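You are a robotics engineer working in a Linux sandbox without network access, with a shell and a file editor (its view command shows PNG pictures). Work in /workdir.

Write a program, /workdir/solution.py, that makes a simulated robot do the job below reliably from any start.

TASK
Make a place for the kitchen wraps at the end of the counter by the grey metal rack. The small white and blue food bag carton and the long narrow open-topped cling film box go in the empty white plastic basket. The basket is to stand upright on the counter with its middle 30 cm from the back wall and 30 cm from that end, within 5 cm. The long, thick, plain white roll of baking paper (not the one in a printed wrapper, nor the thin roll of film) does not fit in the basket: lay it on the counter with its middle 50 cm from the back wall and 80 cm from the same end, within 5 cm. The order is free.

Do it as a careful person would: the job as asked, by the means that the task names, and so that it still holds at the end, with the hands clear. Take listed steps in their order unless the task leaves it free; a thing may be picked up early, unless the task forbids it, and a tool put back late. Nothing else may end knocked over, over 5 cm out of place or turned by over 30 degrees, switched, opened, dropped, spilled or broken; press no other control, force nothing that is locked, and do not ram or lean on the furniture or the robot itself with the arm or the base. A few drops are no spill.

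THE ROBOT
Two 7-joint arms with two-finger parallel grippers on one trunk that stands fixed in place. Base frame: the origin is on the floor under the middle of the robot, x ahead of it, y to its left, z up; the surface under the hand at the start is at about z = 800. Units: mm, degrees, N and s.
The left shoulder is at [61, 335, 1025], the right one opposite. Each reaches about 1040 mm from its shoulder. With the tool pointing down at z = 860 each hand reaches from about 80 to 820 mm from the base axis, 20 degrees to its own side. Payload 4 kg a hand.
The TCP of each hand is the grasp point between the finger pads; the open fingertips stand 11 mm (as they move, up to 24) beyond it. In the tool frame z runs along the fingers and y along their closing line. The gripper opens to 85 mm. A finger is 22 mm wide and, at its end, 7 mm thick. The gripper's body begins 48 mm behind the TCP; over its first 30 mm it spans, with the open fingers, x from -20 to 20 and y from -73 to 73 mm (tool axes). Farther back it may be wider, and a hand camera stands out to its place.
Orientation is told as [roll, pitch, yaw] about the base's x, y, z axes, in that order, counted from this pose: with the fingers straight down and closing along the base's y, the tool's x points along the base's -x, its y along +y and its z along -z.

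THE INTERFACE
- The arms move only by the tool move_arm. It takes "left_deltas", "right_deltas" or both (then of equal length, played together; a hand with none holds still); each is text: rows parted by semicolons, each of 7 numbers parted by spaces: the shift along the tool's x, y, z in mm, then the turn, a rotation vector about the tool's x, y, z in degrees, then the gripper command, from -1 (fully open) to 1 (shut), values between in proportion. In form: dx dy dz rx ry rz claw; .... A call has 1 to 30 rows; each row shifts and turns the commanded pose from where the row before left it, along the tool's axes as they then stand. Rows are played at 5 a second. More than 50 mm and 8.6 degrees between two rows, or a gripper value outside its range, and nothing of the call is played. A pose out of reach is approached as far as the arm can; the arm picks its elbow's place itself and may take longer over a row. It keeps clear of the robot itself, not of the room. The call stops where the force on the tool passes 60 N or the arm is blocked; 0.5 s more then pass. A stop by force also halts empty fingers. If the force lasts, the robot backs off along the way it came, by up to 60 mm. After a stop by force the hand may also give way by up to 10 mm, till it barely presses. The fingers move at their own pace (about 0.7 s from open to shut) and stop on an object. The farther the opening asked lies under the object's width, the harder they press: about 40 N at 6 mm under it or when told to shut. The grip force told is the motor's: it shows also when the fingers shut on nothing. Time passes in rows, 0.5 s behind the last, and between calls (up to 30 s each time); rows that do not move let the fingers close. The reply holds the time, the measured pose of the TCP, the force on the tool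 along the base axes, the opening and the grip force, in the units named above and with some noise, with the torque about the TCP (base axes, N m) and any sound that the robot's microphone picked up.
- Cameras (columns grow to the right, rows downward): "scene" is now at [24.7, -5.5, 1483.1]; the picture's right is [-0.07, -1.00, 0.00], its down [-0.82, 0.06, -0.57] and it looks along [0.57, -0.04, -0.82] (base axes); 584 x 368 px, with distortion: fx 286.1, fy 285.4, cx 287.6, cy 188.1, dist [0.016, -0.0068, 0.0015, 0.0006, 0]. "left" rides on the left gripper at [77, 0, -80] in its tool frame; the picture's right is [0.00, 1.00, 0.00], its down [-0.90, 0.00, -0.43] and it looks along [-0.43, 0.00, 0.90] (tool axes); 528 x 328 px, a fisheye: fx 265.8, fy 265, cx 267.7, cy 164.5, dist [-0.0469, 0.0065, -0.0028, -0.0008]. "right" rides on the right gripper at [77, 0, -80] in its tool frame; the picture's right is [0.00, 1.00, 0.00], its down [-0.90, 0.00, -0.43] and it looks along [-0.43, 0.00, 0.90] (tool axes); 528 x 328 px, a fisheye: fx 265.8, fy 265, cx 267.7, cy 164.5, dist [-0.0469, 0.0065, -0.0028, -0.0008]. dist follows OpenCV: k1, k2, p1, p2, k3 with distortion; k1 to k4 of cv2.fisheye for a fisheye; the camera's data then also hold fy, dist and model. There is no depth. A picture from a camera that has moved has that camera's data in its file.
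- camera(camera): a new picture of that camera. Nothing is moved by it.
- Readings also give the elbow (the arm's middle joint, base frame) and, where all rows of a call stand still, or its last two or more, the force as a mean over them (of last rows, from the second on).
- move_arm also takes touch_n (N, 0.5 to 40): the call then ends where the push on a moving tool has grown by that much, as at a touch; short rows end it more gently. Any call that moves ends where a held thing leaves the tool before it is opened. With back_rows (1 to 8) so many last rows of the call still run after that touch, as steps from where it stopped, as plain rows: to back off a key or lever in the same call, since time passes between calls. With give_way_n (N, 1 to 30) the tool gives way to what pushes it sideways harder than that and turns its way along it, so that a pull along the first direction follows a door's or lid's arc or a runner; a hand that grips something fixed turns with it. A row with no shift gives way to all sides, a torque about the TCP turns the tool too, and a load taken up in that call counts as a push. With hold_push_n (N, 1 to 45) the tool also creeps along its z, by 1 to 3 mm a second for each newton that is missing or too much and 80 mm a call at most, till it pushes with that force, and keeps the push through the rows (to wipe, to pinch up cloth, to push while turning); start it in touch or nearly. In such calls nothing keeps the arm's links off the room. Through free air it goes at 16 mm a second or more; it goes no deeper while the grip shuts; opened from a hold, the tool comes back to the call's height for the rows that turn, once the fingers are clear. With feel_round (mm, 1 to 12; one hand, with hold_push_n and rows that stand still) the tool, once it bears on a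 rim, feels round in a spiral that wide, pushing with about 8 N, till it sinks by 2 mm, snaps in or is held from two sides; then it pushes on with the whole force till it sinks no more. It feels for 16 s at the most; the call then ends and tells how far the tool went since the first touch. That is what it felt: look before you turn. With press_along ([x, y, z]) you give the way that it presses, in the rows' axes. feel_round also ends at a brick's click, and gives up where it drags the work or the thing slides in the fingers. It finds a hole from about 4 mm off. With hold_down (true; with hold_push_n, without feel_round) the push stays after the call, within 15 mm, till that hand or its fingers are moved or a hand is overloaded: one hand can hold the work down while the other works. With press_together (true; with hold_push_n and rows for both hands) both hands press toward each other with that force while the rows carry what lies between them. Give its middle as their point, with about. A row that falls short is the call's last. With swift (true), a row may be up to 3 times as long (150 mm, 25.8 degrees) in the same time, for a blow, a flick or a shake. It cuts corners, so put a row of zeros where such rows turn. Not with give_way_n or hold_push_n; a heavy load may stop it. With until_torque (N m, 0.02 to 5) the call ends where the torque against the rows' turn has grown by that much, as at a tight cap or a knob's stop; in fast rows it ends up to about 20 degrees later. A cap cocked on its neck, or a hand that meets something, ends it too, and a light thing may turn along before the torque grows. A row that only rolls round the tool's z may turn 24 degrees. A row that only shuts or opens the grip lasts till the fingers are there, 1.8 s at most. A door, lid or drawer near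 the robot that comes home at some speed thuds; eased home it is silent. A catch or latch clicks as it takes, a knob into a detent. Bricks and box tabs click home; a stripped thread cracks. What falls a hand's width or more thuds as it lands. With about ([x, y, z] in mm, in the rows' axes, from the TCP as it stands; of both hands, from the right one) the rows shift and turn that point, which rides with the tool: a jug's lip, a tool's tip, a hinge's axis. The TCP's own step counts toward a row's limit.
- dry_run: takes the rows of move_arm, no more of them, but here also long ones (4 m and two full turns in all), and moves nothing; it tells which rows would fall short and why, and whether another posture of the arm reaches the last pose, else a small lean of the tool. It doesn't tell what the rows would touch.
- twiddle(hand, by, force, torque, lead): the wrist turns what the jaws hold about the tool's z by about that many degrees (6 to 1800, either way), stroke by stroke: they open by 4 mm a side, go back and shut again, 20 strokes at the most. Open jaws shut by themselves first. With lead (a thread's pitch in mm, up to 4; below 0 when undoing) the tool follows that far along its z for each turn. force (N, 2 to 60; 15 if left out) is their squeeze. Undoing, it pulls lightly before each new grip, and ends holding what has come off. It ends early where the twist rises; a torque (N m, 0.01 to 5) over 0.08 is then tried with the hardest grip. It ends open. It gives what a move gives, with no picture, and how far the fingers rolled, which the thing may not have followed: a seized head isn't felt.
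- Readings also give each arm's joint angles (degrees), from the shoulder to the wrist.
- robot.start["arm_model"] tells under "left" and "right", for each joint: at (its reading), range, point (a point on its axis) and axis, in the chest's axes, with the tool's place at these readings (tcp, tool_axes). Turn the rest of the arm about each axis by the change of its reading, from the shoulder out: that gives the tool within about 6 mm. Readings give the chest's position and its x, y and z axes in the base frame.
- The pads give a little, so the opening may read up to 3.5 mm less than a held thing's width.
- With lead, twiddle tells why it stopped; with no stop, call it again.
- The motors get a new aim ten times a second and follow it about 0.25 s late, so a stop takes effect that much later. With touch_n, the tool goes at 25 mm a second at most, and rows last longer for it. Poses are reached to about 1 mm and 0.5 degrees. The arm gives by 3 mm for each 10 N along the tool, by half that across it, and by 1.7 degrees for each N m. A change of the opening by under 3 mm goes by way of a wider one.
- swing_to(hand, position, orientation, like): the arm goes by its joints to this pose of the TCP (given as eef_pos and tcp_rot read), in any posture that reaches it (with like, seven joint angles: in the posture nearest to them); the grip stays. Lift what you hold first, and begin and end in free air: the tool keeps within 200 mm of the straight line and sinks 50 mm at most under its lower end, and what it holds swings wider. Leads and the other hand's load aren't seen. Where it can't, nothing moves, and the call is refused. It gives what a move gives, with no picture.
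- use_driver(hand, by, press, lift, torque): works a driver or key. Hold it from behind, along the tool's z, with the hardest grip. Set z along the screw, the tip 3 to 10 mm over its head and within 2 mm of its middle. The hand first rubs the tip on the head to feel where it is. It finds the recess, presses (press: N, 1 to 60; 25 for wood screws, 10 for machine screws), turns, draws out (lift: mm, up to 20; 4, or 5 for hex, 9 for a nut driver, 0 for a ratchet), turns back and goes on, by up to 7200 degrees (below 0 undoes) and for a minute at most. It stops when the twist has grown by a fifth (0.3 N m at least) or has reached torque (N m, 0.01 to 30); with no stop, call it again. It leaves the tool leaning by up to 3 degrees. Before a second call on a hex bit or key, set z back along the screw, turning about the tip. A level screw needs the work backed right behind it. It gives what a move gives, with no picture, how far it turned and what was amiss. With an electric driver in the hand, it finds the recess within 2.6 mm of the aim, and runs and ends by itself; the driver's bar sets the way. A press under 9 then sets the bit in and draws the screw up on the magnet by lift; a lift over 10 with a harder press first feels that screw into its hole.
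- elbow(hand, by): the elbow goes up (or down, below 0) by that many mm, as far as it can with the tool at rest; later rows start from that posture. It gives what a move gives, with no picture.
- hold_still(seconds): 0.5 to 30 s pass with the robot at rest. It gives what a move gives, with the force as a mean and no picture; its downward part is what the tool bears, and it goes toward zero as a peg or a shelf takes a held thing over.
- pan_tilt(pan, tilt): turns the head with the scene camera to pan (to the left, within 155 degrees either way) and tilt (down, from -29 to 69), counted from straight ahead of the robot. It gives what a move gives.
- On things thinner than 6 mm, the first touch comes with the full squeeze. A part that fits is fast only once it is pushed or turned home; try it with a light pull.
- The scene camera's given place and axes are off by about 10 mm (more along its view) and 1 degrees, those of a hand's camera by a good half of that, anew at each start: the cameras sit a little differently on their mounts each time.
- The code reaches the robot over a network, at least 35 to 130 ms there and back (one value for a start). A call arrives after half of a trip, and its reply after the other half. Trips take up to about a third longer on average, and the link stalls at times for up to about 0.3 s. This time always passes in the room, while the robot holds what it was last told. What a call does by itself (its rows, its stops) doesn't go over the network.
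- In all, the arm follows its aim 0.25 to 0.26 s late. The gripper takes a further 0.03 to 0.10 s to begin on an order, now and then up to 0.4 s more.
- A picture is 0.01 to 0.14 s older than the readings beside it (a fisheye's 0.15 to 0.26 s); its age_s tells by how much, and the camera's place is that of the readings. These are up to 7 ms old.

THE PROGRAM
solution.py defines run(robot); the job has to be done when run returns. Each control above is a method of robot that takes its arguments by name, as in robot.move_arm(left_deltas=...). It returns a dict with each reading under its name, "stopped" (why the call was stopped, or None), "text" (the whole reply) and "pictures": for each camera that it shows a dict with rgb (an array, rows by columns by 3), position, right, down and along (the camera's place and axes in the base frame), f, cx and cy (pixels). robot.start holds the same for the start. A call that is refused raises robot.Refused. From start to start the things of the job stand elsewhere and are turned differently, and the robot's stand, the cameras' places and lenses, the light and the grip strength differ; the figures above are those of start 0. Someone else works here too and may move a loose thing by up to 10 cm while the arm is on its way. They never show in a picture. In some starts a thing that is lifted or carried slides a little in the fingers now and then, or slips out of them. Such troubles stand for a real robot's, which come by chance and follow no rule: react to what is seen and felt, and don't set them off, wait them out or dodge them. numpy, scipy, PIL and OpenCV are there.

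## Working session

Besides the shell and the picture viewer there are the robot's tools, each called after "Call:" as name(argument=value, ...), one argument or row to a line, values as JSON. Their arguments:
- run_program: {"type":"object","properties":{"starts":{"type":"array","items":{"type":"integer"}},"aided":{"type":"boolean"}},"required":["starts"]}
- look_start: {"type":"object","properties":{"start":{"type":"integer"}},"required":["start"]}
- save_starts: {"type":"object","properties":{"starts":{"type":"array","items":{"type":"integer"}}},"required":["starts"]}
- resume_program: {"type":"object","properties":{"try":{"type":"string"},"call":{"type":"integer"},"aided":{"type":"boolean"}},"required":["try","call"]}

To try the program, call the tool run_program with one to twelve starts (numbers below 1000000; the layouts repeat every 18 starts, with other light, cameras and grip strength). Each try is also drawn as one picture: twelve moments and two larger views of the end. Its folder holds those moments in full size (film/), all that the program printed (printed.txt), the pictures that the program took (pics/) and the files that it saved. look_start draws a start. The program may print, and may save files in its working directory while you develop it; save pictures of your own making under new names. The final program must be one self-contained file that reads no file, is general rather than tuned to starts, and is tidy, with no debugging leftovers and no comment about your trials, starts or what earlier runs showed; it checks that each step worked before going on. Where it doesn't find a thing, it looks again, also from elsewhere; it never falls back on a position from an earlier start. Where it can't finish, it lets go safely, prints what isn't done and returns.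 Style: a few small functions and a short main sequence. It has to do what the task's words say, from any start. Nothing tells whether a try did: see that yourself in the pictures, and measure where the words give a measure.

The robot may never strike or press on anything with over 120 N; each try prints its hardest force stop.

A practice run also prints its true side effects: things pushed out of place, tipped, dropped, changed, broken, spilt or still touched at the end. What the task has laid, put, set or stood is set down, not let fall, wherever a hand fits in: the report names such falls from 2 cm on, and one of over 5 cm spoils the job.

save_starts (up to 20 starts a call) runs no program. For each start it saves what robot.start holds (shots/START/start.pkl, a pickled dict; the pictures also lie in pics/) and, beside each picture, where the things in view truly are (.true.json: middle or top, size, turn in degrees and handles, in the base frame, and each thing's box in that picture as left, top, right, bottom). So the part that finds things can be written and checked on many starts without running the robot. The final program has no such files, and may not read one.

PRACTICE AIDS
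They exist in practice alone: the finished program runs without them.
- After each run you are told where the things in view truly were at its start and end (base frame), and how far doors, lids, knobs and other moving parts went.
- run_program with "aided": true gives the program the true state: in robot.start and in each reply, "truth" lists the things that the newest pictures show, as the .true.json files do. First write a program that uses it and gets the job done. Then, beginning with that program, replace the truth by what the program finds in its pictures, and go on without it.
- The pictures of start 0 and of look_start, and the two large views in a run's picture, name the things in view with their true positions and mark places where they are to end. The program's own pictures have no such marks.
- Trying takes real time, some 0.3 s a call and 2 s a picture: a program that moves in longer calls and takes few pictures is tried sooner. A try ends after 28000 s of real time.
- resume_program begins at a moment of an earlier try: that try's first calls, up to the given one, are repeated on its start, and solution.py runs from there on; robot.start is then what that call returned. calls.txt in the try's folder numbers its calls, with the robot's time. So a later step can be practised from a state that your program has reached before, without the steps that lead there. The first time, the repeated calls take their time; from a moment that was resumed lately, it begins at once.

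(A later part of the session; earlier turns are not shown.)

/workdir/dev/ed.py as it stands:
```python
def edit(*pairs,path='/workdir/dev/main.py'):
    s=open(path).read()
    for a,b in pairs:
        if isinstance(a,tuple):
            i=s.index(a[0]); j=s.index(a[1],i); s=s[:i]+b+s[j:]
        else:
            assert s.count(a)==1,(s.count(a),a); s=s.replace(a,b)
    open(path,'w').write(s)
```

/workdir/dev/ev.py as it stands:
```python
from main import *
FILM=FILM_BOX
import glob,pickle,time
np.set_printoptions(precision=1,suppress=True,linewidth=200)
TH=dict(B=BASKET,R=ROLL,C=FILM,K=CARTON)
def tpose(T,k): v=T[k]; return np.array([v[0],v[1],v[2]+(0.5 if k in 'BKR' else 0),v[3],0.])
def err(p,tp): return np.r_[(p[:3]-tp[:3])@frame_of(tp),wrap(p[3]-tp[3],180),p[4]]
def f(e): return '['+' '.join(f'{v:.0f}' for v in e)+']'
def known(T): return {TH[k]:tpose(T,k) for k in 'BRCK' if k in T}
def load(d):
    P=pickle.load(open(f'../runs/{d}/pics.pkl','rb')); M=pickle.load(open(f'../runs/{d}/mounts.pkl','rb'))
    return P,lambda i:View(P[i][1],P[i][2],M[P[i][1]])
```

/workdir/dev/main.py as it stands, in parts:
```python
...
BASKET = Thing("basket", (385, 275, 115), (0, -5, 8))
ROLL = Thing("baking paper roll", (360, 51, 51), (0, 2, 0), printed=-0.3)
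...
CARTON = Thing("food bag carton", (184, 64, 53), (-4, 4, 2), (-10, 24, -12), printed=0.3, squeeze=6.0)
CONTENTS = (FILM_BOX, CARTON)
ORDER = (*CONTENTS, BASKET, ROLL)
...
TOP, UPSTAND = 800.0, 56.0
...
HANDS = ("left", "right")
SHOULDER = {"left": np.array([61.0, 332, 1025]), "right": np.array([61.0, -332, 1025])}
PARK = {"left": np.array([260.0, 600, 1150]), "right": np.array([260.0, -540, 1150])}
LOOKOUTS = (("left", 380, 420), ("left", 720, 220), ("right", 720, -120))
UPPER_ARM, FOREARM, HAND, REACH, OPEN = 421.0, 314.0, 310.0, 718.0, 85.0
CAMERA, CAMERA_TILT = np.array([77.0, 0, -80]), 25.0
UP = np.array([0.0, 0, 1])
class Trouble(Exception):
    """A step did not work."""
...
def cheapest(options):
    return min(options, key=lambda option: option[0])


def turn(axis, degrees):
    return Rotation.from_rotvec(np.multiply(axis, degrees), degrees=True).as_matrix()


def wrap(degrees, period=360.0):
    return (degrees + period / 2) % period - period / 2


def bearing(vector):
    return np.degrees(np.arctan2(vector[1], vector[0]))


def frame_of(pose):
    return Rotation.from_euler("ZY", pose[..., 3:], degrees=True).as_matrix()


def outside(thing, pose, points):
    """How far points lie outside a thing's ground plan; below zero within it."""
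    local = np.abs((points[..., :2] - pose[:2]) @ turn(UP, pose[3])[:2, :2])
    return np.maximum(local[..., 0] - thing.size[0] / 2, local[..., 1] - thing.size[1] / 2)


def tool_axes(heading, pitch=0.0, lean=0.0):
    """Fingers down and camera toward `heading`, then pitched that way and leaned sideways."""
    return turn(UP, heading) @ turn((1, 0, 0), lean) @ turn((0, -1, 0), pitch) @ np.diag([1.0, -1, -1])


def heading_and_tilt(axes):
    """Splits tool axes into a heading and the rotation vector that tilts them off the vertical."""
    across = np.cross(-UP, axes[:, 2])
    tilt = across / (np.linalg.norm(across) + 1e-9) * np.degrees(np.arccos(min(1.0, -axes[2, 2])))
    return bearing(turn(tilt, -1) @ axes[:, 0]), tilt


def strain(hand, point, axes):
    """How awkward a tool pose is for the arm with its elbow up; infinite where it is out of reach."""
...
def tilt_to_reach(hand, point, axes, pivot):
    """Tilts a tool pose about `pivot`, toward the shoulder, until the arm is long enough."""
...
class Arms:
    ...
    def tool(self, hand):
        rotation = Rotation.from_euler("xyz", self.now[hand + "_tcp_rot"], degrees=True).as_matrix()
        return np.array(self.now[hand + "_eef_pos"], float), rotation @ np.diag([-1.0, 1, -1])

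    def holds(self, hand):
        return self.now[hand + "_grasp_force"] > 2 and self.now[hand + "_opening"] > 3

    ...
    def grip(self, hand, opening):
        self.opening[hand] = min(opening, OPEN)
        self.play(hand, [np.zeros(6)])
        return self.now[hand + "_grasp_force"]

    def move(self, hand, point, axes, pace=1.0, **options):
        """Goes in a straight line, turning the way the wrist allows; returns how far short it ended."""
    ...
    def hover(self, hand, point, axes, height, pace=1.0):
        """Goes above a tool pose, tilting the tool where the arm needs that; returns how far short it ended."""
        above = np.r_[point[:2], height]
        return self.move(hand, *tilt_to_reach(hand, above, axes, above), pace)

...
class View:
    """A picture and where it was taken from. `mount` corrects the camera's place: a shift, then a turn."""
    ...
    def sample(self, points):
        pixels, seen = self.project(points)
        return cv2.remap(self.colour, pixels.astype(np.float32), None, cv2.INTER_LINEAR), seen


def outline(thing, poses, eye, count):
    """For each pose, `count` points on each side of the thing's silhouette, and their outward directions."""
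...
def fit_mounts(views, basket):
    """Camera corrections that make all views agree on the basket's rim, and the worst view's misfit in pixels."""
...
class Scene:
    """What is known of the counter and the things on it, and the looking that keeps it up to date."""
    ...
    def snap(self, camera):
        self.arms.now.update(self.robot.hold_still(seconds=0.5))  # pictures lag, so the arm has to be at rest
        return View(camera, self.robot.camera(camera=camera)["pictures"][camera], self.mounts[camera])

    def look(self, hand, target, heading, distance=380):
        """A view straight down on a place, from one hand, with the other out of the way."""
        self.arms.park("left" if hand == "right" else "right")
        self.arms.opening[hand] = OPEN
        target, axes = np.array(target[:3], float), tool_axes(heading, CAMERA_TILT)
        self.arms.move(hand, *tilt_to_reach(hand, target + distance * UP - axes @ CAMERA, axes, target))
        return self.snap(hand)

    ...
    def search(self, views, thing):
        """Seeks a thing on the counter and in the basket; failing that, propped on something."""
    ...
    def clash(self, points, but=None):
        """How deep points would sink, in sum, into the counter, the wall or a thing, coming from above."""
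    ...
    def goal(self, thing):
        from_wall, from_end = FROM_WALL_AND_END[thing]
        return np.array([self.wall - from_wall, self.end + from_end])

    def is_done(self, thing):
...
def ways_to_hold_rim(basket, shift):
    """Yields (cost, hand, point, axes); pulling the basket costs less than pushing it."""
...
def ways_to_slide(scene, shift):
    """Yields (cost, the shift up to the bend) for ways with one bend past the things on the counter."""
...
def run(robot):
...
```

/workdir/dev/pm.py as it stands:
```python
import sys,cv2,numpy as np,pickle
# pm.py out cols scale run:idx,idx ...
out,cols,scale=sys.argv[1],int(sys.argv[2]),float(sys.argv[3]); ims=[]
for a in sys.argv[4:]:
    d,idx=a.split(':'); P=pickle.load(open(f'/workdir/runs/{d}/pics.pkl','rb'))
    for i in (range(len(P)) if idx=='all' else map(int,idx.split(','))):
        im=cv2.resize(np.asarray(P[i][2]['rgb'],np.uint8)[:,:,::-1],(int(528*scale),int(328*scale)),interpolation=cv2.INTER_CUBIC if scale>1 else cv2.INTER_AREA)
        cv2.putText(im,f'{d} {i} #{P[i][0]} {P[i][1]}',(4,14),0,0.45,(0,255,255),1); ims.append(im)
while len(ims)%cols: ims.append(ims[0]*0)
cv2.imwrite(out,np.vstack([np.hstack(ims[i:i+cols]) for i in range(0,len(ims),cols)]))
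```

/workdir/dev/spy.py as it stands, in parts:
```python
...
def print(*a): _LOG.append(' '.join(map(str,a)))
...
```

```bash
cd /workdir/dev; grep "^#9[0-3] " ../runs/012_start8/log.txt | cut -c1-200; sed -n 90,93p ../runs/012_start8/calls.txt | cut -c1-300; python3 - <<'EOF'
import pickle
for d,ns in (('012_start0',(63,89,117,147,178,210,211,212)),('012_start34',(70,98))):
    P=pickle.load(open(f'../runs/{d}/pics.pkl','rb')); print(d,[(i,p[0],p[1][0]) for i,p in enumerate(P) if min(abs(p[0]-n) for n in ns)<=2])
EOF
```

```text
#90 197.7 move r p[414 -74 901] r[-18 0 178] q[-117 -34 -119 110 -55 62 22] F[-0.2 -1.8 -1.2] T[0.02 -0.08 -0.08] o17.1 g22.3 K(418, 11, 834, -2, 1) C(420, 86, 833, -2, 1) B(418, 49, 860, 178, 1) 
#91 203.4 move r p[662 -429 900] r[-19 0 178] q[-175 -74 -86 55 -92 116 45] F[0.4 0.2 -2.4] T[0.05 0.17 0.12] o17.0 g22.1 K(665, -344, 833, -2, 1) C(666, -270, 833, -2, 1) B(665, -307, 860, 178, 1) 
#92 204.6 move r p[662 -429 899] r[-18 0 178] q[-175 -74 -86 55 -92 115 46] F[-0.6 0.4 -1.7] T[0.08 0.04 0.01] o55.5 g0.2 K(665, -362, 831, -2, 0) C(666, -287, 832, -2, 0) B(665, -325, 858, 178, 0) 
#93 205.6 move r p[660 -428 920] r[-18 0 178] q[-176 -73 -84 53 -93 118 45] F[0.6 1.6 -2.6] T[0.08 0.02 -0.01] o55.1 g0.0 K(664, -367, 843, -3, 5) C(666, -293, 837, -3, 5) B(664, -328, 866, 177, 5) 
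90 197.7 s move_arm
91 203.4 s move_arm
92 204.6 s move_arm
93 205.6 s move_arm
012_start0 [(19, 63, 'r'), (25, 89, 'r'), (31, 117, 'r'), (37, 146, 'r'), (43, 177, 'r'), (49, 209, 'r')]
012_start34 [(22, 70, 'l'), (29, 98, 'l')]
```

```bash
cd /workdir/dev; grep "^#\(7[6-9]\|8[0-4]\|9[3-9]\) [ms]" ../runs/012_start8/log.txt | cut -c1-210; python3 pm.py m0.png 2 1.5 012_start0:19,49 012_start34:22,29
```

```text
(no output)
```

View /workdir/dev/m0.png

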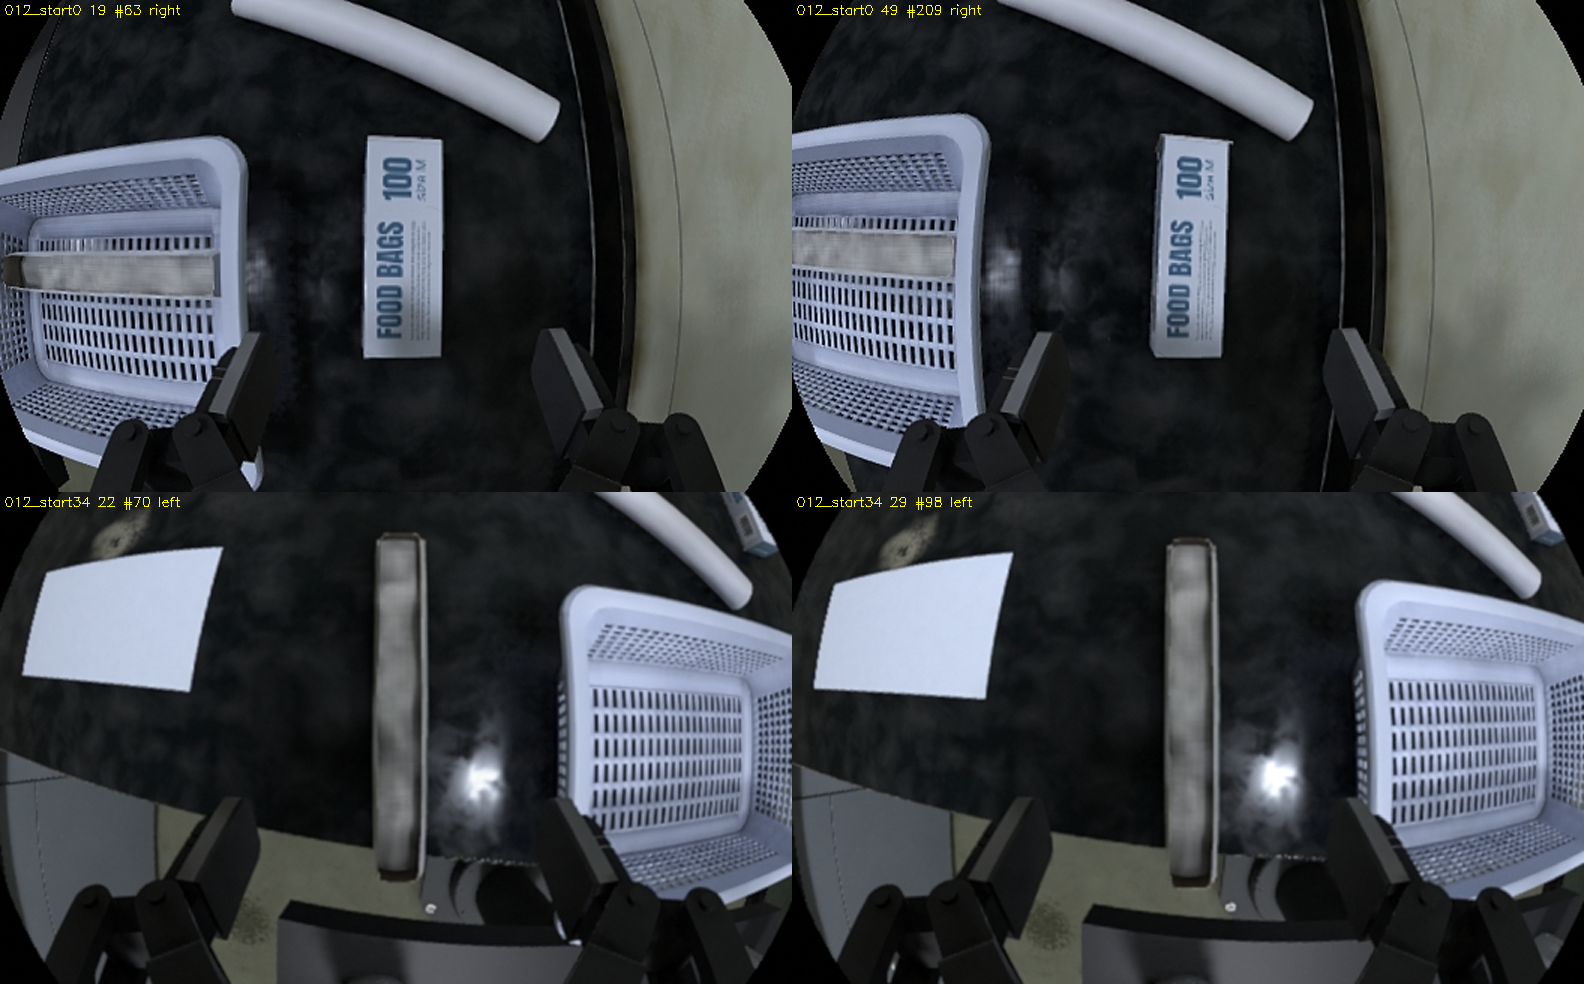

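```bash
cd /workdir/dev; grep -E "^#(7[5-9]|8[0-4]|9[3-9]|10[0-4]) [0-9.]* (move|swin)" ../runs/012_start8/log.txt | sed 's/ F\[.*g[0-9.]* / /' | cut -c1-190; for d in 012_start0 012_start2 012_start6 012_start29 012_start34 011_start19; do echo $d; grep -B8 -m1 "o55\." ../runs/$d/log.txt | grep "move r" | sed 's/ F\[.*//' | tail -2; done; python3 - <<'EOF'
import pickle
s=pickle.load(open('../shots/0/start.pkl','rb'))['arm_model']
for h in ('left','right'):
    m=s[h]; J=m['joints'] if 'joints' in m else m
    print(h,[j['range'] for j in J] if isinstance(J,list) else {k:(v if k=='range' else None) for k,v in J.items()})
EOF
```

```text
#75 170.5 move l p[442 11 1065] r[0 26 -2] q[-149 -46 -175 40 -16 118 151] 
#78 180.4 swin l p[260 600 1150] r[-0 0 180] q[-55 3 -2 84 0 93 54] 
#79 184.5 move r p[385 53 1156] r[-0 25 178] q[-76 -36 -92 71 -25 82 -29] 
#82 188.5 move r p[411 -96 963] r[-18 0 178] q[-114 -27 -114 107 -47 68 16] 
#83 191.8 move r p[414 -75 897] r[-18 0 178] q[-118 -34 -120 111 -56 62 23] 
#84 193.2 move r p[415 -74 897] r[-19 -0 178] q[-118 -34 -120 111 -57 62 24] K(419, 13, 831, -2, 0) B(419, 49, 858, 177, 0) 
#93 205.6 move r p[660 -428 920] r[-18 0 178] q[-176 -73 -84 53 -93 118 45] K(664, -367, 843, -3, 5) C(666, -293, 837, -3, 5) B(664, -328, 866, 177, 5) 
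#94 212.7 swin r p[261 -540 1150] r[0 0 -180] q[-56 -3 -9 90 -0 92 47] K(659, -359, 830, -5, 0) C(664, -289, 832, -5, 0) B(660, -327, 857, 175, 0) 
#95 214.5 move l p[348 455 1165] r[0 25 -155] q[-50 -19 -16 104 -9 70 10] 
#98 218.4 move l p[687 257 1165] r[-0 25 -155] q[-3 36 -44 47 44 88 -51] 
#101 225.6 swin l p[260 600 1150] r[-0 -0 -180] q[-55 3 -2 84 0 93 53] 
#102 229.2 move r p[686 -84 1166] r[-0 25 -155] q[10 37 -30 41 20 80 -5] 
012_start0
#220 483.3 move r p[449 -147 979] r[13 20 -175] q[47 14 8 108 26 51 -52]
#225 492.0 move r p[449 -144 850] r[13 19 -175] q[50 28 12 118 33 30 -65]
012_start2
#79 176.8 move r p[368 -42 1154] r[0 25 -95] q[-35 15 -80 87 -2 71 44]
#82 181.4 move r p[356 -206 962] r[-18 0 175] q[-45 11 -56 120 -12 49 -8]
012_start6
#80 183.3 move r p[445 -60 1152] r[0 25 -95] q[-8 15 -39 78 -12 76 58]
#83 188.0 move r p[428 -223 964] r[-18 0 174] q[-13 14 -18 110 -16 54 -1]
012_start29
#79 185.0 move r p[451 -24 1150] r[4 19 106] q[54 38 22 37 4 118 -108]
#82 189.8 move r p[438 -253 961] r[-18 14 176] q[-4 7 -0 122 -28 40 21]
012_start34
011_start19
#82 186.5 move r p[371 116 1150] r[-10 15 93] q[-107 -46 -127 27 -20 118 -126]
#85 193.6 move r p[280 105 962] r[18 14 -79] q[-94 -18 -153 109 -5 33 41]
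left {'at': None, 'range': [[-175.0, 175.0], [-126.0, 126.0], [-175.0, 175.0], [2.0, 145.0], [-175.0, 175.0], [-117.0, 117.0], [-175.0, 175.0]], 'point': None, 'axis': None, 'slides': None, 'tcp': None, 'tool_axes': None}
right {'at': None, 'range': [[-175.0, 175.0], [-126.0, 126.0], [-175.0, 175.0], [2.0, 145.0], [-175.0, 175.0], [-117.0, 117.0], [-175.0, 175.0]], 'point': None, 'axis': None, 'slides': None, 'tcp': None, 'tool_axes': None}
```

```bash
cd /workdir/dev; python3 - <<'EOF'
from ed import edit
edit(
('import itertools','import copy\nimport itertools'),
('    squeeze: float = 14.0\n',''),(', squeeze=6.0',''),
(('TOP, UPSTAND','HANDS = '),'''TOP, UPSTAND = 800.0, 56.0
DEPTH, END_DEPTH, END_LENGTH = 770.0, 615.0, 520.0  # the counter is shallower toward the rack
RIM, RIM_WIDTH, BASKET_FLOOR, BASKET_FLARE = TOP + BASKET.size[2], 16.0, TOP + 6, 18.0
LIKELY, SURE = 0.5, 0.68  # scores of an outline

'''),
(('    def let_go','# Seeing'),'''    def squeeze_lightly(self, hand, widest, narrowest):
        """Closes in small steps until the fingers just hold."""
        opening, force = widest, 0
        while force < 5 and opening > narrowest:
            opening -= 3 if force < 1 else 1.5
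            force = self.grip(hand, opening)

    def let_go(self, hand):
        """Opens the fingers just enough and draws them up over everything."""
        self.grip(hand, max(self.now[hand + "_opening"] + 10, 55))
        point, axes = self.tool(hand)
        self.hover(hand, point, axes, max(point[2], RIM + 100))

    def swing(self, hand, point, axes):
        """Goes through free air into the elbow-up posture, from which the arm can go on in any direction."""
        out, side = bearing(point - SHOULDER[hand]), -np.sign(SHOULDER[hand][1])
        like = [side * out, 20, 0, 80, 0, 80, side * wrap(heading_and_tilt(axes)[0] - out)]
        angles = Rotation.from_matrix(axes @ TOOL_AT_ZERO).as_euler("xyz", degrees=True)
        try:
            self.now.update(self.robot.swing_to(hand=hand, position=point.tolist(), orientation=angles.tolist(),
                                                like=np.array(like).tolist()))
        except self.robot.Refused:
            self.move(hand, point, axes)

    def park(self, *hands):
        for hand in hands:
            if np.linalg.norm(self.tool(hand)[0] - PARK[hand]) > 20:
                self.swing(hand, PARK[hand], tool_axes(0))


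'''),
('rotation @ np.diag([-1.0, 1, -1])','rotation @ TOOL_AT_ZERO'),
('UP = np.array([0.0, 0, 1])','UP, TOOL_AT_ZERO = np.array([0.0, 0, 1]), np.diag([-1.0, 1, -1])'),
('(1 if hand == "right" else -1)','-np.sign(SHOULDER[hand][1])'),
(('def match(','def rim_pixels'),'''def vote(views, thing, poses, scene, gap, count):
    """For each pose and side of the outline: the summed contrast (1 a point at most) and how many points show."""
    votes = shown = 0
    for view in views:
        edge, out = outline(thing, poses, view.eye, count)
        (core, _), (inner, seen), (outer, also) = (view.sample(edge + step * out) for step in (-20, -gap, gap))
        seen, contrast = seen & also, (inner - outer) @ np.float32(thing.on_counter)
        if thing is not BASKET:
            on_counter, on_basket = scene.backdrop(view.eye, edge)
            seen &= on_counter | on_basket
            contrast = np.where(on_basket, (inner - outer) @ np.float32(thing.on_basket), contrast)
        blue, contrast, seen = (a.reshape(-1, 4, count) for a in (core[..., 1] - core[..., 0], contrast, seen))
        lettering = np.tanh(15 * np.abs(blue - blue.mean(2, keepdims=True)))
        votes = votes + ((np.tanh(contrast) + thing.printed * lettering) * seen).sum(2)
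        shown = shown + seen.sum(2)
    return votes, shown


def fit(views, thing, guess, spread, scene=None, tries=5000):
    """The best score (about 1 for a perfect outline) and pose within `spread` of a guess, from coarse to fine."""
    def score(poses, gap, count):
        votes, shown = vote(views, thing, poses, scene, gap, count)
        return (votes / np.maximum(shown, count)).mean(1) - (thing is not BASKET and scene.occupied(poses, but=thing))

    random, guess, spread = np.random.default_rng(0), np.array(guess, float), np.array(spread, float)
    poses = guess + spread * random.uniform(-1, 1, (tries, 5))
    for gap, count, keep in ((14, 4, 200), (10, 5, 100), (7, 6, 50), (5, 8, 30), (4, 10, 20), (3, 12, 10),
                             (2.5, 16, 10), (2.5, 16, 1)):
        scores = np.concatenate([score(batch, gap, count) for batch in np.array_split(poses, len(poses) // 2000 + 1)])
        best = poses[np.argsort(-scores)[:keep]]
        steps = random.normal(size=(keep * 20, 5)) * (gap - 1.5) * (0.7, 0.7, 0.7, 0.3, 0.3)
        poses = np.r_[best, np.clip(np.repeat(best, 20, 0) + steps, guess - spread, guess + spread)]
    return scores.max(), best[0]


'''),
('(60, 60, 35, 6, 3), {})','(60, 60, 35, 6, 3))'),
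(('    def look(','    def find_corner'),'''    def look(self, hand, target, heading, distance=380):
        """A view straight down on a place, from one hand, with the other out of the way."""
        self.arms.park(*set(HANDS) - {hand})
        target, axes = np.array(target[:3], float), tool_axes(heading, CAMERA_TILT)
        self.arms.swing(hand, *tilt_to_reach(hand, target + distance * UP - axes @ CAMERA, axes, target))
        if self.arms.opening[hand] < OPEN:
            self.arms.grip(hand, OPEN)
        return self.snap(hand)

    def overview(self):
        """The head's view with the hands parked, and the score and pose of the basket in it."""
        self.arms.park(*HANDS)
        view = self.snap("scene")
        return view, *fit([view], BASKET, (600, 0, (TOP + RIM) / 2, 0, 0), (400, 700, 25, 100, 0), tries=100000)

    def calibrate(self):
        """Learns from the basket's rim how the cameras really sit on their mounts."""
        for pan in (0, -15, 15):
            self.robot.pan_tilt(pan=pan, tilt=52)
            view, score, basket = self.overview()
            if score > LIKELY:
                basket[2] = (TOP + RIM) / 2
                views = [self.look(hand, basket, heading + pan) for hand in HANDS for heading in (-60, 60)]
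                mounts, misfit = fit_mounts([view, *views], basket)
                if misfit < 1.0:
                    self.mounts = mounts
                    return
        raise Trouble("the basket was not seen clearly")

'''),
(('    def search(','    def clash'),'''    def search(self, views, thing):
        """Seeks a thing on the counter and in the basket; failing that, propped on something."""
        def seek(handicap, guess, spread, tries=5000):
            score, pose = fit(views, thing, guess, spread, self, tries)
            return handicap - score, pose

        half = thing.size[2] / 2
        found = [seek(0, (self.wall - 400, self.end + 750, TOP + half, 0, 0), (370, 650, 0, 100, 0), 40000)]
        if thing in CONTENTS:
            found.append(seek(-0.05, (*self.poses[BASKET][:2], BASKET_FLOOR + half, 0, 0), (90, 90, 0, 100, 0)))
        if thing is not BASKET and -cheapest(found)[0] < SURE:
            found.append(seek(0.08, cheapest(found)[1] + (0, 0, 30, 0, 0), (50, 50, 30, 15, 30)))
            found.append(seek(0.08, (*self.poses[BASKET][:2], TOP + 85, 0, 0), (300, 300, 60, 100, 70), 100000))
        cost, pose = cheapest(found)
        return -cost, pose

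    def survey(self):
        """Finds all things anew, each time from other places than the time before."""
        for aside in itertools.islice(self.sidesteps, 3):
            view, _, basket = self.overview()
            views = [view] + [self.look(hand, (x, y + 50 * aside, TOP), 25 * aside, 470)
                              for hand, x, y in (*LOOKOUTS, ("right", *basket[:2]))]
            self.poses = {}
            for thing in (BASKET, ROLL, *CONTENTS):
                score, pose = self.search(views, thing)
                if score > LIKELY:
                    self.poses[thing] = pose
                elif thing is BASKET:
                    break
            if len(self.poses) == len(ORDER):
                return

    def refit(self, thing, views):
        """Measures a thing again near where it was; returns how far it has moved."""
        before = self.poses[thing]
        score, pose = fit(views, thing, before, (120, 120, 0, 40, 0), self, 8000)
        if score < LIKELY:
            raise Trouble(f"the {thing.name} is not where it was")
        self.poses[thing] = pose
        return np.linalg.norm(pose - before)

    def inspect(self, hand, thing, heading):
        """Measures a thing closely, from two places so that the lamp's glare cannot mislead."""
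        pose, left = self.poses[thing], turn(UP, heading)[:, 1]
        views = [self.look(hand, pose[:3] + step * left, heading, 320 + thing.size[2] / 2) for step in (45, -45)]
        if thing is not BASKET and outside(BASKET, self.poses[BASKET], pose) < 0:
            self.refit(BASKET, views)
        self.refit(thing, views)

    def is_below(self, hand, thing):
        """Whether what a hand's camera sees from close up agrees with the thing's pose."""
        votes, shown = vote([self.snap(hand)], thing, self.poses[thing][None], self, 6, 30)
        return votes.sum() >= 0.3 * shown.sum()

    def backdrop(self, eye, points):
        """Which points an eye sees against the counter, and which against the basket."""
        def sight_line_at(height):
            return points + (eye - points) * (height - points[..., 2:]) / (eye[2] - points[..., 2:])

        behind, past_rim = sight_line_at(TOP), outside(BASKET, self.poses[BASKET], sight_line_at(RIM))
        from_wall, from_end = self.wall - behind[..., 0], behind[..., 1] - self.end
        counter = (from_end > 0) & (from_wall < np.where(from_end < END_LENGTH, END_DEPTH, DEPTH))
        within = np.maximum(outside(BASKET, self.poses[BASKET], points), past_rim) < -RIM_WIDTH
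        return counter & (past_rim > 5), within | ((past_rim < 0) & (points[..., 2] > RIM))

    def occupied(self, points, but):
        """Which points lie within another known thing than `but` and the basket."""
        return sum((outside(thing, pose, points) < 0) & (abs(points[:, 2] - pose[2]) < 25)
                   for thing, pose in self.poses.items() if thing not in (but, BASKET))

'''),
('if thing not in self.set_down or not {thing, BASKET} <= self.poses.keys():','if thing not in self.set_down or thing not in self.poses:'),
(('def hand_hull','def ways_to_hold_rim'),'''def hand_hull(point, axes, opening):
    """Points on the outside of the fingers, the knuckles, the camera and the wrist."""
    jaw = opening / 2
    ribs = ((11, jaw, 16), (11, jaw, -5), (11, jaw + 7, 16), (11, jaw + 16, -28), (20, 73, -48))
    hull = [(x * a, y * b, z) for x, y, z in ribs for a in (-1, 1) for b in (-1, 1)]
    return point + np.array(hull + [(100, -25, -70), (100, 25, -70), (-45, 0, -100)]) @ axes.T


def underside(thing, pose):
    shares = np.array(list(itertools.product((-0.45, 0, 0.45), (-0.5, 0, 0.5), (-0.5,))))
    return pose[:3] + shares * thing.size @ frame_of(pose).T


def grasp_on(pose, flip, pitch, lean=0, shift=0):
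    """The tool pose with the jaws across a thing's middle."""
    frame = frame_of(pose)
    return pose[:3] + frame @ (0, shift, 7 + 0.4 * abs(lean)), frame @ tool_axes(flip, pitch, lean)


def ways_to_take(scene, thing, hand, pitch, lean=0):
    """Yields (cost, point, axes, opening)."""
    for flip, shift, play in itertools.product((0, 180), (0, -5, 5, -10, 10), (21, 14)):
        point, axes = grasp_on(scene.poses[thing], flip, pitch, lean, shift)
        cost = strain(hand, point + 25 * UP, axes) + abs(shift) / 10 - play / 20
        yield cost + scene.clash(hand_hull(point, axes, thing.size[1] + play)) / 3, point, axes, thing.size[1] + play


def ways_to_put(scene, thing, hand, pitch, taken_with):
    """Yields (cost, point, axes, the thing's pose) for a thing taken with those tool axes."""
    if thing in CONTENTS:
        basket = scene.poses[BASKET]
        places = [(abs(side) / 20, np.r_[basket[:2] + side * frame_of(basket)[:2, 1], BASKET_FLOOR, basket[3], 0])
                  for side in (-37, 37, -48, 48)]
    else:
        places = [(0, np.r_[scene.goal(thing), TOP, scene.poses[thing][3] + spin, 0]) for spin in range(-80, 81, 20)]
    for (cost, place), flip in itertools.product(places, (0, 180)):
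        pose = place + (0, 0, thing.size[2] / 2, 0, 0)
        point, axes = grasp_on(pose, flip, pitch)
        cost += strain(hand, point, axes) + strain(hand, point + 120 * UP, axes)
        cost += abs(wrap(pose[3] + flip - heading_and_tilt(taken_with)[0])) / (150 if thing in CONTENTS else 40)
        hull = np.r_[hand_hull(point, axes, thing.size[1] + 4), underside(thing, pose)]
        yield cost + scene.clash(hull, but=thing) / 6, point, axes, pose


def ways_to_drag(scene, thing, hand, point, axes):
    """Yields (cost, point, axes) for a leaning hand to draw a thing to where it can be taken squarely."""
    pose, after = scene.poses[thing], copy.copy(scene)
    side = frame_of(pose)[:, 1]
    for pull, spin in itertools.product((20, 40, 60), (0, -20, 20, -35, 35)):
        shift = -pull * side * np.sign(side @ axes[:, 2])
        after.poses = {**scene.poses, thing: pose + (*shift, spin, 0)}
        end = point + shift, turn(UP, spin) @ axes
        cost = min(way[0] for hold in itertools.product(HANDS, PITCHES) for way in ways_to_take(after, thing, *hold))
        hull = np.r_[hand_hull(*end, thing.size[1] + 10), underside(thing, after.poses[thing])]
        yield min(cost, 30) + strain(hand, *end) + scene.clash(hull, but=thing) / 6 + abs(spin) / 50, *end


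def choose_hold(scene, thing):
    """The hand, pitch and lean that suit both taking a thing and putting it in its place; a lean only at need."""
    def cost_of(hand, pitch, lean):
        cost, _, axes, _ = cheapest(ways_to_take(scene, thing, hand, pitch, lean))
        cost += 12 + abs(lean) / 6 if lean else cheapest(ways_to_put(scene, thing, hand, pitch, axes))[0]
        return cost + ((pitch - 20) / 25) ** 2

    cost, hold = cheapest((cost_of(*hold), hold) for hold in itertools.product(HANDS, PITCHES, (0, -12, 12, -24, 24)))
    if cost == np.inf:
        raise Trouble(f"the {thing.name} is out of reach")
    return hold


'''),
('CAMERA, CAMERA_TILT','PITCHES = range(-10, 51, 10)\nCAMERA, CAMERA_TILT'),
(('def take(','def run('),'''def reach_round(arms, scene, thing, hand, pitch, lean):
    """Brings the open fingers down on both sides of a thing."""
    axes = cheapest(ways_to_take(scene, thing, hand, pitch, lean))[2]
    scene.inspect(hand, thing, heading_and_tilt(axes)[0])
    cost, point, axes, arms.opening[hand] = cheapest(ways_to_take(scene, thing, hand, pitch, lean))
    close = point + 50 * UP
    if (cost == np.inf or arms.hover(hand, point, axes, max(close[2], RIM + 40)) > 10
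            or arms.move(hand, *tilt_to_reach(hand, close, axes, close), touch_n=5) > 10):
        raise Trouble(f"the hand did not get above the {thing.name}")
    if not scene.is_below(hand, thing):
        raise Trouble(f"the {thing.name} has moved")
    if arms.move(hand, point, axes, pace=0.05, touch_n=5) > 12:
        raise Trouble(f"the fingers did not get down beside the {thing.name}")


def drag(arms, scene, thing, hand, lean):
    """Draws a thing out between loose fingers: a slanting squeeze would crush a box."""
    arms.grip(hand, min(thing.size[1] + abs(lean) / 3 + 2, arms.opening[hand]))
    scene.set_down.discard(thing)
    arms.move(hand, *cheapest(ways_to_drag(scene, thing, hand, *arms.tool(hand)))[1:], pace=0.3, touch_n=6)
    arms.let_go(hand)


def lower(arms, hand, point, axes):
    """Lowers what is held until it bears on something; returns whether that was at the height expected."""
    return arms.move(hand, point - 10 * UP, axes, touch_n=3) < 28 and arms.holds(hand)


def carry(arms, scene, thing, hand, pitch):
    """Grips the thing between the fingers and sets it down in its place; where that fails, sets it back."""
    def travel(point, axes):
        if arms.hover(hand, point, axes, height, pace=0.7) > 10 or not arms.holds(hand):
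            raise Trouble(f"the {thing.name} " + ("got stuck" if arms.holds(hand) else "slipped out"))

    def best_place():
        return cheapest(ways_to_put(scene, thing, hand, pitch, origin[1]))[1:]

    if thing is CARTON:
        arms.squeeze_lightly(hand, thing.size[1] + 12, thing.size[2] - 10)
    else:
        arms.grip(hand, thing.size[1] - 8)
    if not arms.holds(hand):
        raise Trouble(f"the fingers missed the {thing.name}")
    scene.set_down.discard(thing)
    origin = arms.tool(hand)
    height = origin[0][2] + (35 if thing is ROLL and all(map(scene.is_done, (*CONTENTS, BASKET))) else 140)
    try:
        travel(*origin)
        for _ in range(3):
            travel(*best_place()[:2])
            if thing is ROLL or scene.refit(BASKET, [scene.snap(hand), scene.snap("scene")]) < 8:
                break
        point, axes, pose = best_place()
        if not lower(arms, hand, point, axes):
            raise Trouble(f"the {thing.name} was not set down in its place")
    except Trouble:
        if arms.holds(hand):
            travel(*arms.tool(hand))
            travel(*origin)
            lower(arms, hand, *origin)
        raise
    arms.let_go(hand)
    scene.set_down.add(thing)
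    scene.poses[thing] = pose
    scene.inspect(hand, thing, heading_and_tilt(axes)[0])


def slide_basket(arms, scene):
    """Takes the basket by its rim and slides it over the counter to its place."""
    def still_to_go():
        return np.r_[scene.goal(BASKET) - scene.poses[BASKET][:2], 0]

    heading = wrap(scene.poses[BASKET][3], 180)
    scene.inspect("right", BASKET, heading)
    cost, hand, point, axes = cheapest(ways_to_hold_rim(scene.poses[BASKET], still_to_go()))
    arms.park(*set(HANDS) - {hand})
    arms.swing(hand, *tilt_to_reach(hand, point - 130 * axes[:, 2], axes, point))
    arms.opening[hand] = 55
    if cost == np.inf or arms.move(hand, point - 60 * axes[:, 2], axes) > 10 or arms.move(hand, point, axes, touch_n=6) > 8:
        raise Trouble("the fingers did not get round the basket's rim")
    arms.grip(hand, 0)
    if not arms.holds(hand):
        raise Trouble("the fingers missed the basket's rim")
    scene.refit(BASKET, [scene.snap(hand), scene.snap("scene")])
    shift = still_to_go()
    for way in (3 * UP, cheapest(ways_to_slide(scene, shift))[1] + 3 * UP, shift + 3 * UP, shift):
        if arms.move(hand, point + way, axes, pace=0.4) > 20 or not arms.holds(hand):
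            raise Trouble("the basket did not follow the hand")
    arms.let_go(hand)
    scene.set_down.add(BASKET)
    for thing in [BASKET, *filter(scene.is_done, CONTENTS)]:
        scene.poses[thing][:3] += shift
    scene.inspect("right", BASKET, heading)


def attempt(arms, scene, thing):
    """One try at bringing a thing to its place; returns whether it was then seen there."""
    try:
        if thing is BASKET:
            slide_basket(arms, scene)
        else:
            hand, pitch, lean = choose_hold(scene, thing)
            reach_round(arms, scene, thing, hand, pitch, lean)
            if lean:
                drag(arms, scene, thing, hand, lean)
            else:
                carry(arms, scene, thing, hand, pitch)
        return scene.is_done(thing)
    except (Trouble, arms.robot.Refused) as trouble:
        print(f"Looking again: {trouble}.")
        for hand in HANDS:
            if arms.tool(hand)[0][2] < PARK[hand][2] - 20:
                arms.let_go(hand)
        return False


'''),
('if tries_left[thing] and not scene.is_done(thing)]','if thing in scene.poses and tries_left[thing] and not scene.is_done(thing)]'),
('    undone = [','    arms.park(*HANDS)\n    undone = ['),
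)
EOF
cat >> ev.py <<'EOF'
class A: robot=None
def scene_of(T):
    sc=Scene(A); sc.wall,sc.end=T['W']; sc.poses=known(T); return sc
EOF
cat > t11.py <<'EOF'
from ev import *
L=pickle.load(open('layouts.pkl','rb'))
for s,T in L.items():
    sc=scene_of(T); line=f'{s}'; t=time.time()
    for th in ORDER:
        if th is BASKET:
            shift=np.r_[sc.goal(BASKET)-sc.poses[BASKET][:2],0]
            for k in (BASKET,FILM,CARTON): sc.poses[k][:3]+=shift
            continue
        for _ in range(3):
            h,pitch,lean=choose_hold(sc,th); c,p,a,o=cheapest(ways_to_take(sc,th,h,pitch,lean))
            line+=f' | {h[0]} p{pitch} l{lean} {c:.1f}'
            if not lean: break
            c,p2,a2=cheapest(ways_to_drag(sc,th,h,p,a)); d=np.r_[p2-p,bearing((a2@a.T)[:,0]),0]; sc.poses[th]=sc.poses[th]+d; line+=f' drag{f(d)} {c:.1f}'
        c2,p2,a2,pose=cheapest(ways_to_put(sc,th,h,pitch,a)); line+=f' {c2:.1f}'
        sc.poses[th]=pose
    print(line)
EOF
python3 t11.py; cat > t13.py <<'EOF'
from ev import *
P,V=load('012_start34')
for i in (22,29):
    T=P[i][3]; sc=scene_of(T); tp=tpose(T,'C'); s,p=fit([V(i)],FILM,tp+[20,20,0,5,0],(120,120,0,40,0),sc); print(round(s,2),f(err(p,tp)))
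    s,p=sc.search([V(j) for j in range(i-5,i)],FILM); print(round(s,2),f(err(p,tp)))
M=pickle.load(open('mounts.pkl','rb')); rng=np.random.default_rng(0); good=[];bad=[]
for d in sorted(glob.glob('../runs/00[67]_start*')):
    P=pickle.load(open(d+'/pics.pkl','rb'))
    for i,(n,c,p,T,_) in enumerate(P):
        if i<7 or c=='scene': continue
        v=View(c,p,M[d,c]); sc=scene_of(T)
        for k in 'CKR':
            tp=tpose(T,k); q=tp[:3]-v.eye
            if np.hypot(*q[:2])>90 or tp[2]>840 or not 135<-q[2]<185: continue
            g=lambda poses:(lambda a,b:a.sum(1)/np.maximum(b.sum(1),1))(*vote([v],TH[k],poses,sc,6,30))
            good.append(f'{k}{g(tp[None])[0]:.2f}'); bad+=list(g(tp+np.c_[(rng.choice([-1,1],20)*rng.uniform(12,40,20))[:,None]*frame_of(tp)[:,1],np.zeros((20,2))]))
print(*sorted(good)); print(np.quantile(bad,[.5,.9,.97,.99])*100)
EOF
python3 t13.py
```

```text
0 | l p0 l0 -0.9 3.4 | r p30 l0 -0.1 9.2 | l p10 l0 -0.8 0.2
1 | l p10 l0 -0.9 3.0 | l p10 l24 0.0 drag[-40 6 0 20 0] 0.5 | l p30 l0 0.4 6.9 | l p10 l0 -0.6 0.5
2 | l p10 l0 0.4 2.7 | r p10 l0 -0.9 3.5 | l p10 l0 -0.8 0.5
3 | l p10 l0 0.3 3.5 | r p10 l0 -0.9 3.4 | l p10 l0 -1.0 0.6
4 | l p0 l0 -0.8 3.1 | l p10 l0 -0.7 3.6 | l p10 l0 -1.0 0.3
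5 | l p10 l0 -0.6 3.0 | r p10 l0 -0.5 2.3 | l p20 l0 -0.7 0.8
6 | l p-10 l0 -0.2 3.1 | l p20 l0 0.3 2.9 | l p10 l0 -1.0 0.5
7 | l p10 l0 -0.8 2.9 | r p10 l0 -0.5 3.6 | l p10 l0 -0.5 0.5
8 | l p0 l0 -0.1 2.6 | l p30 l0 -0.4 6.9 | l p10 l0 -0.8 0.3
9 | l p10 l0 1.5 3.3 | r p10 l0 -1.0 3.9 | l p0 l0 -1.0 0.1
10 | l p0 l0 -1.0 2.4 | l p30 l0 -0.4 6.9 | l p10 l0 -1.0 0.3
11 | l p10 l0 0.1 2.4 | r p30 l0 -0.3 5.7 | l p10 l0 -0.8 0.2
12 | l p0 l0 0.2 3.4 | r p20 l0 -0.7 4.1 | l p10 l0 -1.0 0.6
13 | l p0 l0 -0.7 2.3 | l p20 l0 -0.6 4.4 | l p10 l0 -0.9 0.3
14 | l p10 l0 -1.0 3.1 | r p20 l0 -0.3 3.1 | l p10 l0 -0.8 0.1
15 | l p10 l0 0.0 3.1 | r p30 l0 -0.3 5.7 | l p10 l0 -1.0 0.4
16 | l p10 l0 -0.6 2.7 | r p30 l0 -0.7 5.3 | r p20 l0 -0.4 0.6
17 | l p0 l0 -0.5 2.4 | l p30 l0 -0.6 6.4 | l p10 l0 -0.9 0.3
0.69 [-3 0 0 0 0]
0.69 [-3 0 0 0 0]
0.68 [-1 -1 0 1 0]
0.7 [-4 -0 0 0 0]
C0.67 C0.93 C0.95 C0.95 C0.97 C0.97 C0.99 C0.99 C0.99 C0.99 C1.00 C1.00 C1.00 K0.82 K0.84 K0.86 K0.87 K0.90 K0.92 K1.02 K1.04 K1.07 K1.10 K1.10 K1.10 K1.13 K1.14 K1.14 K1.17 K1.19 R0.79 R0.80 R0.85 R0.87 R0.90 R0.90 R0.90 R0.91 R0.92 R0.92 R0.92 R0.93 R0.96 R0.96
[10.5 47.1 59.1 67.9]
```

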